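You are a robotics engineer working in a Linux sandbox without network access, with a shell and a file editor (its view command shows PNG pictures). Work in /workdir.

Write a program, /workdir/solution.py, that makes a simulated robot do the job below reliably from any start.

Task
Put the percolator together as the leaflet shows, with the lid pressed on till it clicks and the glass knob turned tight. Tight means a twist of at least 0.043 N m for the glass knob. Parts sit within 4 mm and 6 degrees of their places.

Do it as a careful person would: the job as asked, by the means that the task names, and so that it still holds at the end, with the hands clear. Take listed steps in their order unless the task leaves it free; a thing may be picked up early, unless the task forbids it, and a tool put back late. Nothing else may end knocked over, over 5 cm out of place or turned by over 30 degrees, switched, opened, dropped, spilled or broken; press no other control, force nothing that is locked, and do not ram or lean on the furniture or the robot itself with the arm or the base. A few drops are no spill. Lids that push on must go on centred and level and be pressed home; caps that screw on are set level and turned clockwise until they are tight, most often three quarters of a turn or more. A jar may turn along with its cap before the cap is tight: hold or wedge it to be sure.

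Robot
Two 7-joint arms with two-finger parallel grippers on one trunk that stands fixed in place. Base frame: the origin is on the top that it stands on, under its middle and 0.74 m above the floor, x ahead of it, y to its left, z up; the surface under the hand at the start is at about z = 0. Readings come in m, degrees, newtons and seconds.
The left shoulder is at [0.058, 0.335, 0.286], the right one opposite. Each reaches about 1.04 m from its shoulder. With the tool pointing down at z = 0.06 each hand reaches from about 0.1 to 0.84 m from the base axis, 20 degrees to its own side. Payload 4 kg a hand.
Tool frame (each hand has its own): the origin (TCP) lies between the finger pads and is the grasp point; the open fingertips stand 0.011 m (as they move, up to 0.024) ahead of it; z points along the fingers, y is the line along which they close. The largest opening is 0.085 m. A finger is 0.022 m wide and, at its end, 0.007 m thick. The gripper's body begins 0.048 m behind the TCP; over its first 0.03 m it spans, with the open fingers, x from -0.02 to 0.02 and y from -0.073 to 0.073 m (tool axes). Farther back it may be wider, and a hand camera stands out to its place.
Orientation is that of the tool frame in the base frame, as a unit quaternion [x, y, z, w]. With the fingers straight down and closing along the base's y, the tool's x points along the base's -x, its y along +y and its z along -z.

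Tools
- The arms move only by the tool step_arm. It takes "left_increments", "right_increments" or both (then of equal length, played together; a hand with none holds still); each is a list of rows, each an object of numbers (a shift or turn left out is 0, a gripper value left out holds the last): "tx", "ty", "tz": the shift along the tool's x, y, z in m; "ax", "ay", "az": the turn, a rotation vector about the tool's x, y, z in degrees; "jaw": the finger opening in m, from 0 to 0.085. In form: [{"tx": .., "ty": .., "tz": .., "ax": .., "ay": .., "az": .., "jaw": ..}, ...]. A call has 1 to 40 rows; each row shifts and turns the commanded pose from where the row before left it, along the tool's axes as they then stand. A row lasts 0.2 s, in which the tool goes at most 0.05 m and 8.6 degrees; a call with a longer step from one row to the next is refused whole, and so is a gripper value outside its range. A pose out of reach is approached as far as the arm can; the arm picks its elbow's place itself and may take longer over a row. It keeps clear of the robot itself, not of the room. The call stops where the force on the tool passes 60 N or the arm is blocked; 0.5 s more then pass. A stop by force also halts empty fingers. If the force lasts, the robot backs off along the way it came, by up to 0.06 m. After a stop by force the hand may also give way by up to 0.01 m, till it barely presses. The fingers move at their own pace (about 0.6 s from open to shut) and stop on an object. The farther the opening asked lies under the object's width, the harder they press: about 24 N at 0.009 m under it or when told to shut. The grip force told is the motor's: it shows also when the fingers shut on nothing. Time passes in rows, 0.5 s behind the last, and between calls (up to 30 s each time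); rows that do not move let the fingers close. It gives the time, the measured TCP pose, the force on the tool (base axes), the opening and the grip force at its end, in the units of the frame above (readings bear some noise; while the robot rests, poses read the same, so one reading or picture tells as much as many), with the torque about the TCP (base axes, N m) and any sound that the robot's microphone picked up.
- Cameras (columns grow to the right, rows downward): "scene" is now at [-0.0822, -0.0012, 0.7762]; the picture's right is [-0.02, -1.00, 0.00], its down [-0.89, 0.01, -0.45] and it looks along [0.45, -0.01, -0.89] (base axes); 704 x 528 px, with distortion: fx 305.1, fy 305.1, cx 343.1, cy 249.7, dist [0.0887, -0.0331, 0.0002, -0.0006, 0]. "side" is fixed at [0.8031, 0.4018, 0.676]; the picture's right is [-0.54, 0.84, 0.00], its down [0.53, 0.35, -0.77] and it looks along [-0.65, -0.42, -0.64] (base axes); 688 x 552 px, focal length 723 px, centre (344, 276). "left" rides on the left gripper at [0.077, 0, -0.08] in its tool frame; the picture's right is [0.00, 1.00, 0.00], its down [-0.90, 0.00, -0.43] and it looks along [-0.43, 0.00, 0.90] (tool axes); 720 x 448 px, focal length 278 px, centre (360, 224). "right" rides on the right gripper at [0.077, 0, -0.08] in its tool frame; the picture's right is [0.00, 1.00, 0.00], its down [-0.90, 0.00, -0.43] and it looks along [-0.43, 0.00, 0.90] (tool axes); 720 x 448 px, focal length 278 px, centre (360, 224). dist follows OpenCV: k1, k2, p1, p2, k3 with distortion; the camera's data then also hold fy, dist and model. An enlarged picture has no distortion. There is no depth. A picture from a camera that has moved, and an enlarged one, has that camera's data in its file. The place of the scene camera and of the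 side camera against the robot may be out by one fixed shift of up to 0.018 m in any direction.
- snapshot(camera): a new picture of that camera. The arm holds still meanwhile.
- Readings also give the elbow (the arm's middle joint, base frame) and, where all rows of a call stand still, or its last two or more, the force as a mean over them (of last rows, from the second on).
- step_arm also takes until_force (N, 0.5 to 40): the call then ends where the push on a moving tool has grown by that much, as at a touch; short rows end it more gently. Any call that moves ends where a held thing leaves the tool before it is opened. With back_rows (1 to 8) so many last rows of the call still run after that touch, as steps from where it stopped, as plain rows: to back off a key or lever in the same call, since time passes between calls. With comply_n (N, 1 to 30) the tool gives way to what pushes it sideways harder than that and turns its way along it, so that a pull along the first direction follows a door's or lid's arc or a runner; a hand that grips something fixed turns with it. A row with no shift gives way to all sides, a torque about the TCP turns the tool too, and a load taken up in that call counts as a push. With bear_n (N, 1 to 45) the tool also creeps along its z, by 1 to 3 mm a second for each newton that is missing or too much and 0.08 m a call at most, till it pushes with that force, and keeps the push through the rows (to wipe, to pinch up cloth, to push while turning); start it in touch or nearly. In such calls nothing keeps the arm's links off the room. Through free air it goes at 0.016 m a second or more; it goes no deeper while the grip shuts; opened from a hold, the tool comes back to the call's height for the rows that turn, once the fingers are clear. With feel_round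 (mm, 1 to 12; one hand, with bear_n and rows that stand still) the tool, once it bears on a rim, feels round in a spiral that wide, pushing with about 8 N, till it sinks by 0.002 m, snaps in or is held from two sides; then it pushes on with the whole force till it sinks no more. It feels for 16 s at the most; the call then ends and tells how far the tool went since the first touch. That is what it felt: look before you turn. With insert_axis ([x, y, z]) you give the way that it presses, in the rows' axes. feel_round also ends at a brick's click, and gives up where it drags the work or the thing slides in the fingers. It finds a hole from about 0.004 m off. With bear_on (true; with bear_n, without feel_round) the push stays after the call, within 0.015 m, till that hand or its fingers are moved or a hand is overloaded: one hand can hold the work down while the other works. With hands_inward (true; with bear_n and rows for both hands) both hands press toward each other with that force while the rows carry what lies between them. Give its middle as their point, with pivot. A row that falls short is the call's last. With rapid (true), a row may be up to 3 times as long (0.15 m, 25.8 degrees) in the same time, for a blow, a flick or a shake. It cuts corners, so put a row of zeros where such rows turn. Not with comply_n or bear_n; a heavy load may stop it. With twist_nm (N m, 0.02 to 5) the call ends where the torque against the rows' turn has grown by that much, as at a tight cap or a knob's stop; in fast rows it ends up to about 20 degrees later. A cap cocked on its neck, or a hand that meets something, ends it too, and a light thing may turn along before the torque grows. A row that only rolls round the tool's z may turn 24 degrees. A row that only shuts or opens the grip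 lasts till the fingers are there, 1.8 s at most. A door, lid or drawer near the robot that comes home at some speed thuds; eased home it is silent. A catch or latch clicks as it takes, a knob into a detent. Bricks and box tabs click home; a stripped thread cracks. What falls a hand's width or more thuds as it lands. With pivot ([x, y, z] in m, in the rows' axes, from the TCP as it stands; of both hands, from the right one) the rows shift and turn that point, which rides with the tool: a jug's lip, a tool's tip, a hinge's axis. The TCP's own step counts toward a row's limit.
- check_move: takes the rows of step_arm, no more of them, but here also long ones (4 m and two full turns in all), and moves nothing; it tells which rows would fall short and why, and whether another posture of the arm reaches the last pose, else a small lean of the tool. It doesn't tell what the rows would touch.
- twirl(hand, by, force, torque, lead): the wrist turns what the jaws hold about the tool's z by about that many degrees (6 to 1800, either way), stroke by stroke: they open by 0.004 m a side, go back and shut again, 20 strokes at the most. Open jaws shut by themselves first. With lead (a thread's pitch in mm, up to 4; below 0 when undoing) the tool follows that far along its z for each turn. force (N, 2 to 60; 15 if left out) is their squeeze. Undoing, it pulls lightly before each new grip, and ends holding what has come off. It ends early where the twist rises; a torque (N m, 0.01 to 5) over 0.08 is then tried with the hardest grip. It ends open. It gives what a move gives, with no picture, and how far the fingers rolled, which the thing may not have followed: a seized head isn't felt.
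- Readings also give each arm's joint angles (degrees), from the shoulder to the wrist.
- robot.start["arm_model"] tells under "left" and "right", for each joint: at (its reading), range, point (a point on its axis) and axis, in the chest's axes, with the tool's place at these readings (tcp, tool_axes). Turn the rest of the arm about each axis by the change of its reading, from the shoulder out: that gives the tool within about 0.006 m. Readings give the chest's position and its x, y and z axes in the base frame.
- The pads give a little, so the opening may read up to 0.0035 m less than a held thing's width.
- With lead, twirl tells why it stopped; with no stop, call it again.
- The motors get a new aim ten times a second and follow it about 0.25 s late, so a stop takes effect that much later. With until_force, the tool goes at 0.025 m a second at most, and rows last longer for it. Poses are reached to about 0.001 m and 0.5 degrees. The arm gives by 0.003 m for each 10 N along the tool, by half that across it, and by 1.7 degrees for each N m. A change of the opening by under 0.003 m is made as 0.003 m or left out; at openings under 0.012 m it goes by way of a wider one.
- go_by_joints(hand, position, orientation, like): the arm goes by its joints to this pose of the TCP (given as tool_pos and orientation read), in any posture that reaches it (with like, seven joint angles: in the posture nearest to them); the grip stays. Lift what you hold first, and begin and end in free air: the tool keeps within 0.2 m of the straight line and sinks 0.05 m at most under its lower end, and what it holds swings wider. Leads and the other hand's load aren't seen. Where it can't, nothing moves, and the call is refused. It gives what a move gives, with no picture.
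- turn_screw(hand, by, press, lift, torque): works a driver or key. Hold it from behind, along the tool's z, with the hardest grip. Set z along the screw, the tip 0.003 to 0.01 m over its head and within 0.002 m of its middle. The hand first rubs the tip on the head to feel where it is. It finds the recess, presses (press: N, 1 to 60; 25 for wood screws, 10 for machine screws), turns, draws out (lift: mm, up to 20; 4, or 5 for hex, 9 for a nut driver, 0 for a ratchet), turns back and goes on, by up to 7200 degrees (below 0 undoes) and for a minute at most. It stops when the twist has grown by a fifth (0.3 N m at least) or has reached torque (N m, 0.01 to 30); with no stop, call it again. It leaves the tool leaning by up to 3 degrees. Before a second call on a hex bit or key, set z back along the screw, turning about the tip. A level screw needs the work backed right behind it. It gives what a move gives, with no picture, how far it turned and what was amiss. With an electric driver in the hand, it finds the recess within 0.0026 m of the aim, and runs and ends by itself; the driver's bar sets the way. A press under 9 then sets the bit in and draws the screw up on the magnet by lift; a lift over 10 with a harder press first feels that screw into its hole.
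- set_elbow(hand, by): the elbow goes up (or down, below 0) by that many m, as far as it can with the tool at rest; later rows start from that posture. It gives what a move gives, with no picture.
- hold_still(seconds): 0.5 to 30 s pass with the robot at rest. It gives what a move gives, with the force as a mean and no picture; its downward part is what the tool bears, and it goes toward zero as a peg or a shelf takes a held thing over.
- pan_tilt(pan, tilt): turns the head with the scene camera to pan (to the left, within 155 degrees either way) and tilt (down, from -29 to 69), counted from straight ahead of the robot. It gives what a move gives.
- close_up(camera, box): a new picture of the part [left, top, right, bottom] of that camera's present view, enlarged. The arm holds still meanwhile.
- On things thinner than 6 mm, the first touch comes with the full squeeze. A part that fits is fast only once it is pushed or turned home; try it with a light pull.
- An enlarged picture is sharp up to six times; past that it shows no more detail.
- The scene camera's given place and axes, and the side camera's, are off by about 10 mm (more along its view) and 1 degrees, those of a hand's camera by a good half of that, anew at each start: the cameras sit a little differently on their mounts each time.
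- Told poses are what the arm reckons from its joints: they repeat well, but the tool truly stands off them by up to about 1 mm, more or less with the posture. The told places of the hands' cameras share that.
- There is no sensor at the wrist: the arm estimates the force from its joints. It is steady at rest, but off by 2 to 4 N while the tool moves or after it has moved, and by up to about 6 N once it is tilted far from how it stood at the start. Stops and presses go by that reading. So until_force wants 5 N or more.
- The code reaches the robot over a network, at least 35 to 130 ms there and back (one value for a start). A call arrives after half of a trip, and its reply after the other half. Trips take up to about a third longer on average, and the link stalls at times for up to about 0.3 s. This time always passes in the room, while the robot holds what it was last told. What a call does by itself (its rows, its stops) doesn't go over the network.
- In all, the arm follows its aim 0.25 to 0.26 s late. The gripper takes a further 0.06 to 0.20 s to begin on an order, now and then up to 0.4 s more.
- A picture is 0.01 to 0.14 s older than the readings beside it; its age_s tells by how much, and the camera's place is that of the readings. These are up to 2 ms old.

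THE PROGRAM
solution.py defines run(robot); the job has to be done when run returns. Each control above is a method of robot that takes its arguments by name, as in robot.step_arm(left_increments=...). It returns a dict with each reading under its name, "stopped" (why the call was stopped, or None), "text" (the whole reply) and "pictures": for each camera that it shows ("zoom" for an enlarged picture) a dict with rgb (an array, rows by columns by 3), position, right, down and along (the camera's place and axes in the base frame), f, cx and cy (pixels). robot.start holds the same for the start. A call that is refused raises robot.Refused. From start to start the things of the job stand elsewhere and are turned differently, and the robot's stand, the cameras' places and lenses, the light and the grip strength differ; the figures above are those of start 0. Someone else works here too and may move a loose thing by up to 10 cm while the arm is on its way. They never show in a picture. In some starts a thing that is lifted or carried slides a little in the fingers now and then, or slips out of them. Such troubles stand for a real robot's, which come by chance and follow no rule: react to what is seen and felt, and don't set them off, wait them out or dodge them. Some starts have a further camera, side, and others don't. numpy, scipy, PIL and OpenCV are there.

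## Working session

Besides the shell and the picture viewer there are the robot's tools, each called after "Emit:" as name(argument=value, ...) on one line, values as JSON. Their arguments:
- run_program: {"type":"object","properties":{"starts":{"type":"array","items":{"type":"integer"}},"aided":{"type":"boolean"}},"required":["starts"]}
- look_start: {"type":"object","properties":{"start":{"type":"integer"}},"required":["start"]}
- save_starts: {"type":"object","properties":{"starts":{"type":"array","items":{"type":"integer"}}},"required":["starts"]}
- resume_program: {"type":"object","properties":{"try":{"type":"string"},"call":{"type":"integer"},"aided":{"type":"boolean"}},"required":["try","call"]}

Start 0 reads:
t: 0.0
left_tool_pos: [0.4824, 0.2495, 0.3363]
left_orientation: [0.0, 1.0, 0.0, 0.0]
left_ft_force: [0.0, 0.0, 0.0]
left_moment: [0.0, 0.0, 0.0]
left_gripper_width: 0.0853
left_finger_force: 0.1
left_joint angles: [-23.6, 24.1, -52.8, 80.3, 19.0, 84.9, 151.6]
left_elbow: [0.2101, 0.4038, 0.6719]
right_tool_pos: [0.4383, -0.1385, 0.3147]
right_orientation: [-0.001, 1.0, 0.0, 0.001]
right_ft_force: [0.0, 0.0, 0.0]
right_moment: [0.0, 0.0, 0.0]
right_gripper_width: 0.0853
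right_finger_force: 0.1
right_joint angles: [1.0, 19.8, -36.4, 85.1, 11.8, 78.9, 142.0]
right_elbow: [0.1989, -0.3341, 0.683]
chest position: [0.0001, -0.0, 0.2858]
chest axes: [[1.0, 0.0, 0.0], [0.0, 1.0, 0.0], [0.0, 0.0, 1.0]]
head pan, tilt: [-0.9, 63.2]
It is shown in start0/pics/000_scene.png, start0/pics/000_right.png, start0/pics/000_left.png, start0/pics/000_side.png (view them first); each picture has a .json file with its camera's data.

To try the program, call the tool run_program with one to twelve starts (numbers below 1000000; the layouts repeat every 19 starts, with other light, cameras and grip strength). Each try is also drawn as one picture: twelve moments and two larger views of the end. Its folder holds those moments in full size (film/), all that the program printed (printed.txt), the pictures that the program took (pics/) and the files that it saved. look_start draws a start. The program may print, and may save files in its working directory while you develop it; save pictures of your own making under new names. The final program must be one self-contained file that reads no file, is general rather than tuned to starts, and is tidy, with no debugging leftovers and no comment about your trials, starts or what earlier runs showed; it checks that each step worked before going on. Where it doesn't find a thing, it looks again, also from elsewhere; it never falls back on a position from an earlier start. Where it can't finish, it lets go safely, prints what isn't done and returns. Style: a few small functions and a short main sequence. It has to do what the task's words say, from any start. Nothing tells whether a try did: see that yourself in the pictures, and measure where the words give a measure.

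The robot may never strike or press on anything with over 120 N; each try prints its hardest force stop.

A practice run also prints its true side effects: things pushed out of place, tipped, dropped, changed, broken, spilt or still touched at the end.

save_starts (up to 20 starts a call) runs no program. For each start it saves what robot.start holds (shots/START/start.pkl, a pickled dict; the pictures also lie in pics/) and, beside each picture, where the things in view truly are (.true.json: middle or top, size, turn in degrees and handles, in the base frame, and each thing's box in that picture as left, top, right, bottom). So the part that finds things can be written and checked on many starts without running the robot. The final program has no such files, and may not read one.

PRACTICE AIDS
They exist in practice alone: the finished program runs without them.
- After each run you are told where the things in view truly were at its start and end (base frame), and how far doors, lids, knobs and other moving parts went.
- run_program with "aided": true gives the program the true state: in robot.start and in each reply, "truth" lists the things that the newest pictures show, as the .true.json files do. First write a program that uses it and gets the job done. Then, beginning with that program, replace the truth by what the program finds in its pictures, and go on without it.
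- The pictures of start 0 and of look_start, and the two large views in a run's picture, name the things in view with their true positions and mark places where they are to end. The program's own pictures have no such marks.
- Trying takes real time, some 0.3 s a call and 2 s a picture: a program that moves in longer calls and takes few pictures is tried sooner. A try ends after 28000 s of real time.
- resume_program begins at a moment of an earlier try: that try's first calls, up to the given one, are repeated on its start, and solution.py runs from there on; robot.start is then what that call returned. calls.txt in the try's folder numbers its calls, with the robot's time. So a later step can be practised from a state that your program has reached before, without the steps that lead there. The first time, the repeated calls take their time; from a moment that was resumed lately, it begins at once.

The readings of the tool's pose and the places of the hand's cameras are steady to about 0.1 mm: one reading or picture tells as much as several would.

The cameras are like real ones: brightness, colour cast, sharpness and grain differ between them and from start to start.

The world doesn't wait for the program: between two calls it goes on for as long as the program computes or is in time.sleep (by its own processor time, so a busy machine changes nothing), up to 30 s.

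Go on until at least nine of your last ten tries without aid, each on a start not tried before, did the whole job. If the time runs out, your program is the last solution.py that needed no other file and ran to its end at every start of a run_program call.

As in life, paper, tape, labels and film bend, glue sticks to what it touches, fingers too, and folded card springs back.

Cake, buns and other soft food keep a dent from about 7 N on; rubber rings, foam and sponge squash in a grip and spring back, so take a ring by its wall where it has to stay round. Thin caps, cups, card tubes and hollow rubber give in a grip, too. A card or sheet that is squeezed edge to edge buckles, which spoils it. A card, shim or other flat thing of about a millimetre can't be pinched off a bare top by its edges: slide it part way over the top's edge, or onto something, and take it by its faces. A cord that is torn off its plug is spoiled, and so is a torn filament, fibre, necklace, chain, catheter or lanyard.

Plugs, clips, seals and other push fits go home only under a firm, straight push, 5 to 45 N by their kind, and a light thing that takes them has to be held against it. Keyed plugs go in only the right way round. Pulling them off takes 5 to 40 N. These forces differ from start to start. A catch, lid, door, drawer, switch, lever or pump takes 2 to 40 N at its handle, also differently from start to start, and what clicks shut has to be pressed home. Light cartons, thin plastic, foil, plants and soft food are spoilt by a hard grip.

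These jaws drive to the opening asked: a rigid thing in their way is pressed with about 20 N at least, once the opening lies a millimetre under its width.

```bash
cd /workdir; ls -laR . | head -50; cat start0/pics/*.json; nproc; python3 --version
```

```text
.:
total 16
drwxr-xr-x  4 agent agent 4096 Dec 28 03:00 .
drwxr-xr-x 22 root  root  4096 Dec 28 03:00 ..
drwxr-xr-x  2 agent agent 4096 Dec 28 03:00 pics
drwxr-xr-x  3 agent agent 4096 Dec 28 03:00 start0

./pics:
total 8
drwxr-xr-x 2 agent agent 4096 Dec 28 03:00 .
drwxr-xr-x 4 agent agent 4096 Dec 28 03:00 ..

./start0:
total 12
drwxr-xr-x 3 agent agent 4096 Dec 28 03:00 .
drwxr-xr-x 4 agent agent 4096 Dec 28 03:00 ..
drwxr-xr-x 2 agent agent 4096 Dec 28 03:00 pics

./start0/pics:
total 1932
drwxr-xr-x 2 agent agent   4096 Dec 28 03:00 .
drwxr-xr-x 3 agent agent   4096 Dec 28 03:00 ..
-rw-r--r-- 1 agent agent    195 Jan  1  1970 000_left.json
-rw-r--r-- 1 agent agent 494891 Jan  1  1970 000_left.png
-rw-r--r-- 1 agent agent    192 Jan  1  1970 000_right.json
-rw-r--r-- 1 agent agent 394486 Jan  1  1970 000_right.png
-rw-r--r-- 1 agent agent    278 Jan  1  1970 000_scene.json
-rw-r--r-- 1 agent agent 528255 Jan  1  1970 000_scene.png
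-rw-r--r-- 1 agent agent    197 Jan  1  1970 000_side.json
-rw-r--r-- 1 agent agent 530998 Jan  1  1970 000_side.png
{"position": [0.4055, 0.2494, 0.4154], "right": [0.0009, 1.0, 0.0005], "down": [0.9027, -0.0011, 0.4305], "along": [0.4305, 0.0001, -0.9027], "f": 278.0, "cx": 360.0, "cy": 224.0, "age_s": 0.106}{"position": [0.3612, -0.1386, 0.395], "right": [-0.0004, 1.0, 0.0007], "down": [0.9021, 0.0, 0.4317], "along": [0.4317, 0.0009, -0.9021], "f": 278.0, "cx": 360.0, "cy": 224.0, "age_s": 0.136}{"position": [-0.0822, -0.0012, 0.7762], "right": [-0.0154, -0.9999, 0.0], "down": [-0.8924, 0.0137, -0.451], "along": [0.4509, -0.0069, -0.8925], "f": 305.1, "cx": 343.1, "cy": 249.7, "fy": 305.1, "dist": [0.0887, -0.0331, 0.0002, -0.0006, 0], "model": "radial", "age_s": 0.11}{"position": [0.8031, 0.4018, 0.676], "right": [-0.5449, 0.8385, 0.0], "down": [0.5346, 0.3475, -0.7704], "along": [-0.6459, -0.4198, -0.6376], "f": 723.3, "cx": 344.0, "cy": 276.0, "age_s": 0.132}2
Python 3.13.15
```

View /workdir/start0/pics/000_scene.png

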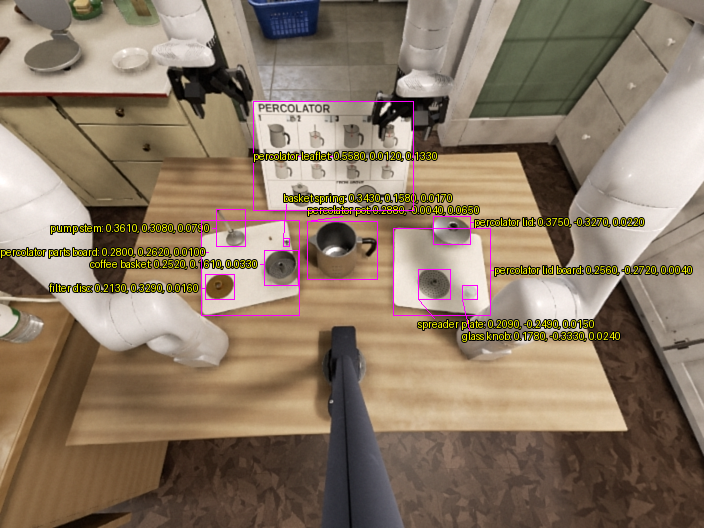

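View /workdir/start0/pics/000_right.png

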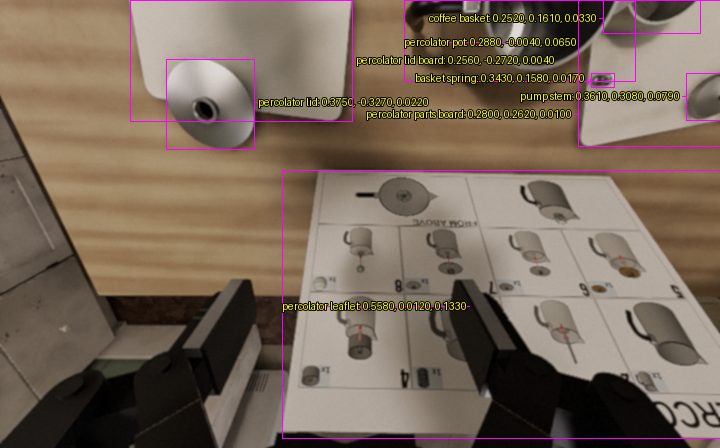

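View /workdir/start0/pics/000_left.png

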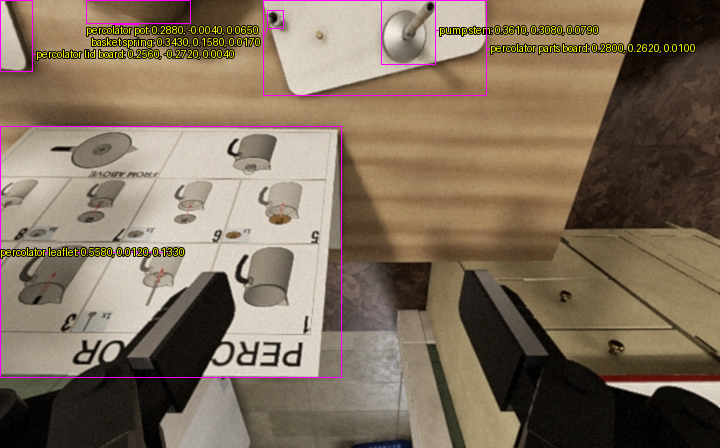

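View /workdir/start0/pics/000_side.png

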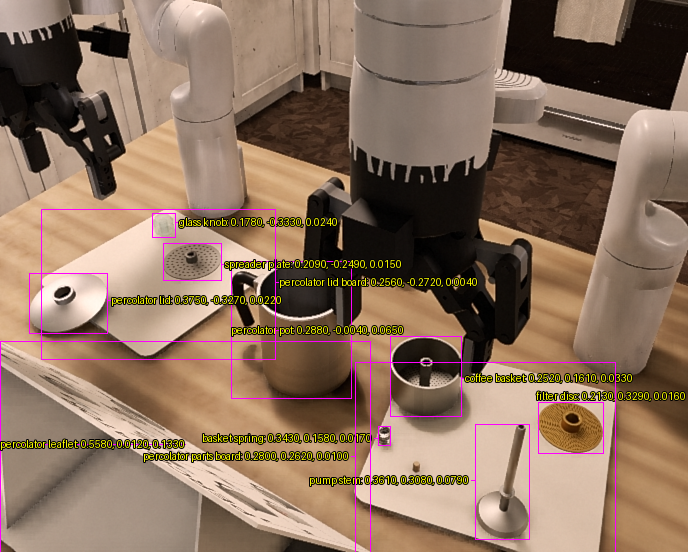

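Emit:
save_starts(starts=[0,1,2,3,4,5,6,7,8,9,10,11,12,13,14,15,16,17,18])

```text
shots/0: start.pkl, pics/000_scene.true.json, pics/000_right.true.json, pics/000_left.true.json, pics/000_side.true.json
shots/1: start.pkl, pics/000_scene.true.json, pics/000_right.true.json, pics/000_left.true.json, pics/000_side.true.json
shots/2: start.pkl, pics/000_scene.true.json, pics/000_right.true.json, pics/000_left.true.json, pics/000_side.true.json
shots/3: start.pkl, pics/000_scene.true.json, pics/000_right.true.json, pics/000_left.true.json, pics/000_side.true.json
shots/4: start.pkl, pics/000_scene.true.json, pics/000_right.true.json, pics/000_left.true.json, pics/000_side.true.json
shots/5: start.pkl, pics/000_scene.true.json, pics/000_right.true.json, pics/000_left.true.json, pics/000_side.true.json
shots/6: start.pkl, pics/000_scene.true.json, pics/000_right.true.json, pics/000_left.true.json, pics/000_side.true.json
shots/7: start.pkl, pics/000_scene.true.json, pics/000_right.true.json, pics/000_left.true.json, pics/000_side.true.json
shots/8: start.pkl, pics/000_scene.true.json, pics/000_right.true.json, pics/000_left.true.json, pics/000_side.true.json
shots/9: start.pkl, pics/000_scene.true.json, pics/000_right.true.json, pics/000_left.true.json, pics/000_side.true.json
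shots/10: start.pkl, pics/000_scene.true.json, pics/000_right.true.json, pics/000_left.true.json, pics/000_side.true.json
shots/11: start.pkl, pics/000_scene.true.json, pics/000_right.true.json, pics/000_left.true.json, pics/000_side.true.json
shots/12: start.pkl, pics/000_scene.true.json, pics/000_right.true.json, pics/000_left.true.json, pics/000_side.true.json
shots/13: start.pkl, pics/000_scene.true.json, pics/000_right.true.json, pics/000_left.true.json, pics/000_side.true.json
shots/14: start.pkl, pics/000_scene.true.json, pics/000_right.true.json, pics/000_left.true.json, pics/000_side.true.json
shots/15: start.pkl, pics/000_scene.true.json, pics/000_right.true.json, pics/000_left.true.json, pics/000_side.true.json
shots/16: start.pkl, pics/000_scene.true.json, pics/000_right.true.json, pics/000_left.true.json, pics/000_side.true.json
shots/17: start.pkl, pics/000_scene.true.json, pics/000_right.true.json, pics/000_left.true.json, pics/000_side.true.json
shots/18: start.pkl, pics/000_scene.true.json, pics/000_right.true.json, pics/000_left.true.json, pics/000_side.true.json
```

```bash
cd /workdir; ls shots/0 shots/0/pics; python3 -c "
import json
print(json.dumps(json.load(open('shots/0/pics/000_scene.true.json')),indent=0).replace('\n',' '))
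import pickle
d=pickle.load(open('shots/0/start.pkl','rb'))
for k,v in d.items():
    if k=='pictures':
        for c,p in v.items(): print(c,{a:(b.shape if a=='rgb' else b) for a,b in p.items()})
    else: print(k,repr(v))
"; pip list 2>/dev/null
```

```text
shots/0:
pics
start.pkl

shots/0/pics:
000_left.json
000_left.png
000_left.true.json
000_right.json
000_right.png
000_right.true.json
000_scene.json
000_scene.png
000_scene.true.json
000_side.json
000_side.png
000_side.true.json
{ "time_s": 0.0, "things": [ { "name": "percolator pot", "centre": [ 0.288, -0.004, 0.065 ], "size": [ 0.184, 0.113, 0.129 ], "yaw": -88.0, "tilt": 0, "foot_top_z": [ 0.0, 0.129 ], "box": [ 307, 221, 377, 279 ] }, { "name": "pump stem", "centre": [ 0.361, 0.308, 0.079 ], "size": [ 0.054, 0.054, 0.142 ], "yaw": 107.0, "tilt": 0, "foot_top_z": [ 0.008, 0.15 ], "box": [ 216, 209, 245, 246 ] }, { "name": "basket spring", "centre": [ 0.343, 0.158, 0.017 ], "size": [ 0.015, 0.014, 0.018 ], "yaw": -4.0, "tilt": 0, "foot_top_z": [ 0.008, 0.026 ], "box": [ 283, 238, 289, 246 ] }, { "name": "coffee basket", "centre": [ 0.252, 0.161, 0.033 ], "size": [ 0.086, 0.086, 0.05 ], "yaw": -68.0, "tilt": 0, "foot_top_z": [ 0.008, 0.058 ], "box": [ 264, 250, 298, 285 ] }, { "name": "filter disc", "centre": [ 0.213, 0.329, 0.016 ], "size": [ 0.075, 0.075, 0.016 ], "yaw": -110.0, "tilt": 0, "foot_top_z": [ 0.008, 0.024 ], "box": [ 205, 274, 234, 299 ] }, { "name": "spreader plate", "centre": [ 0.209, -0.249, 0.015 ], "size": [ 0.089, 0.089, 0.014 ], "yaw": -178.0, "tilt": 0, "foot_top_z": [ 0.008, 0.022 ], "box": [ 418, 269, 450, 299 ] }, { "name": "percolator lid", "centre": [ 0.375, -0.327, 0.022 ], "size": [ 0.107, 0.107, 0.028 ], "yaw": -155.0, "tilt": 10, "foot_top_z": [ -0.004, 0.048 ], "box": [ 433, 216, 470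, 244 ] }, { "name": "glass knob", "centre": [ 0.178, -0.333, 0.024 ], "size": [ 0.034, 0.034, 0.031 ], "yaw": -97.0, "tilt": 0, "foot_top_z": [ 0.008, 0.039 ], "box": [ 462, 285, 477, 299 ] }, { "name": "percolator leaflet", "centre": [ 0.558, 0.012, 0.133 ], "size": [ 0.42, 0.193, 0.265 ], "yaw": -91.0, "tilt": 0, "foot_top_z": [ 0.0, 0.265 ], "box": [ 253, 101, 413, 210 ] }, { "name": "percolator lid board", "centre": [ 0.256, -0.272, 0.004 ], "size": [ 0.25, 0.245, 0.008 ], "yaw": -97.0, "tilt": 0, "foot_top_z": [ 0.0, 0.008 ], "box": [ 393, 228, 490, 315 ] }, { "name": "percolator parts board", "centre": [ 0.28, 0.262, 0.01 ], "size": [ 0.25, 0.245, 0.019 ], "yaw": -78.0, "tilt": 0, "foot_top_z": [ 0.0, 0.019 ], "box": [ 201, 220, 299, 315 ] } ] }
stopped None
text 't: 0.0\nleft_tool_pos: [0.4824, 0.2495, 0.3363]\nleft_orientation: [0.0, 1.0, 0.0, 0.0]\nleft_ft_force: [0.0, 0.0, 0.0]\nleft_moment: [0.0, 0.0, 0.0]\nleft_gripper_width: 0.0853\nleft_finger_force: 0.1\nleft_joint angles: [-23.6, 24.1, -52.8, 80.3, 19.0, 84.9, 151.6]\nleft_elbow: [0.2101, 0.4038, 0.6719]\nright_tool_pos: [0.4383, -0.1385, 0.3147]\nright_orientation: [-0.001, 1.0, 0.0, 0.001]\nright_ft_force: [0.0, 0.0, 0.0]\nright_moment: [0.0, 0.0, 0.0]\nright_gripper_width: 0.0853\nright_finger_force: 0.1\nright_joint angles: [1.0, 19.8, -36.4, 85.1, 11.8, 78.9, 142.0]\nright_elbow: [0.1989, -0.3341, 0.683]\nchest position: [0.0001, -0.0, 0.2858]\nchest axes: [[1.0, 0.0, 0.0], [0.0, 1.0, 0.0], [0.0, 0.0, 1.0]]\nhead pan, tilt: [-0.9, 63.2]'
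t 0.0
left_tool_pos [0.4824, 0.2495, 0.3363]
left_orientation [0.0, 1.0, 0.0, 0.0]
left_ft_force [0.0, 0.0, 0.0]
left_moment [0.0, 0.0, 0.0]
left_gripper_width 0.0853
left_finger_force 0.1
left_joint angles [-23.6, 24.1, -52.8, 80.3, 19.0, 84.9, 151.6]
left_elbow [0.2101, 0.4038, 0.6719]
right_tool_pos [0.4383, -0.1385, 0.3147]
right_orientation [-0.001, 1.0, 0.0, 0.001]
right_ft_force [0.0, 0.0, 0.0]
right_moment [0.0, 0.0, 0.0]
right_gripper_width 0.0853
right_finger_force 0.1
right_joint angles [1.0, 19.8, -36.4, 85.1, 11.8, 78.9, 142.0]
right_elbow [0.1989, -0.3341, 0.683]
chest position [0.0001, -0.0, 0.2858]
chest axes [[1.0, 0.0, 0.0], [0.0, 1.0, 0.0], [0.0, 0.0, 1.0]]
head pan, tilt [-0.9, 63.2]
scene {'position': array([-0.0822, -0.0012,  0.7762]), 'right': array([-0.0154, -0.9999,  0.    ]), 'down': array([-0.8924,  0.0137, -0.451 ]), 'along': array([ 0.4509, -0.0069, -0.8925]), 'f': 305.1, 'cx': 343.1, 'cy': 249.7, 'fy': 305.1, 'dist': array([ 0.0887, -0.0331,  0.0002, -0.0006,  0.    ]), 'model': 'radial', 'age_s': 0.11, 'rgb': (528, 704, 3)}
right {'position': array([ 0.3612, -0.1386,  0.395 ]), 'right': array([-4.e-04,  1.e+00,  7.e-04]), 'down': array([0.9021, 0.    , 0.4317]), 'along': array([ 4.317e-01,  9.000e-04, -9.021e-01]), 'f': 278.0, 'cx': 360.0, 'cy': 224.0, 'age_s': 0.136, 'rgb': (448, 720, 3)}
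left {'position': array([0.4055, 0.2494, 0.4154]), 'right': array([9.e-04, 1.e+00, 5.e-04]), 'down': array([ 0.9027, -0.0011,  0.4305]), 'along': array([ 4.305e-01,  1.000e-04, -9.027e-01]), 'f': 278.0, 'cx': 360.0, 'cy': 224.0, 'age_s': 0.106, 'rgb': (448, 720, 3)}
side {'position': array([0.8031, 0.4018, 0.676 ]), 'right': array([-0.5449,  0.8385,  0.    ]), 'down': array([ 0.5346,  0.3475, -0.7704]), 'along': array([-0.6459, -0.4198, -0.6376]), 'f': 723.3, 'cx': 344.0, 'cy': 276.0, 'age_s': 0.132, 'rgb': (552, 688, 3)}
arm_model {'left': {'at': [-23.65, 24.08, -52.81, 80.32, 19.05, 84.87, 151.6], 'range': [[-175.0, 175.0], [-126.0, 126.0], [-175.0, 175.0], [2.0, 145.0], [-175.0, 175.0], [-117.0, 117.0], [-175.0, 175.0]], 'point': [[0.06, 0.33, -0.1283], [0.0578, 0.3349, 0.0], [0.1339, 0.3752, 0.1921], [0.2098, 0.4042, 0.3863], [0.3898, 0.3001, 0.3697], [0.4825, 0.2498, 0.3602], [0.4824, 0.2496, 0.1927]], 'axis': [[0.0, 0.0, -1.0], [-0.4011, 0.916, 0.0], [0.3738, 0.1636, 0.913], [0.4239, 0.8454, -0.3251], [0.8761, -0.4737, -0.0895], [0.4756, 0.8797, 0.0], [-0.0001, 0.0, -1.0]], 'slides': [False, False, False, False, False, False, False], 'tcp': [0.4824, 0.2496, 0.0507], 'tool_axes': [[-1.0, 0.0, 0.0001], [0.0, 1.0, 0.0], [-0.0001, 0.0, -1.0]]}, 'right': {'at': [1.03, 19.76, -36.42, 85.12, 11.84, 78.92, 142.0], 'range': [[-175.0, 175.0], [-126.0, 126.0], [-175.0, 175.0], [2.0, 145.0], [-175.0, 175.0], [-117.0, 117.0], [-175.0, 175.0]], 'point': [[0.06, -0.33, -0.1283], [0.0601, -0.3354, 0.0], [0.1313, -0.3405, 0.198], [0.1988, -0.3341, 0.3973], [0.3562, -0.2029, 0.3587], [0.4379, -0.1386, 0.3385], [0.438, -0.1384, 0.171]], 'axis': [[0.0, 0.0, 1.0], [-0.018, 0.9998, 0.0], [-0.3381, -0.0061, -0.9411], [-0.5731, 0.7946, 0.2007], [-0.7726, -0.6055, 0.1911], [-0.6169, 0.787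, -0.0006], [-0.0012, -0.0001, 1.0]], 'slides': [False, False, False, False, False, False, False], 'tcp': [0.4382, -0.1384, 0.029], 'tool_axes': [[-1.0, -0.0015, -0.0012], [-0.0015, 1.0, 0.0001], [0.0012, 0.0001, -1.0]]}}
```

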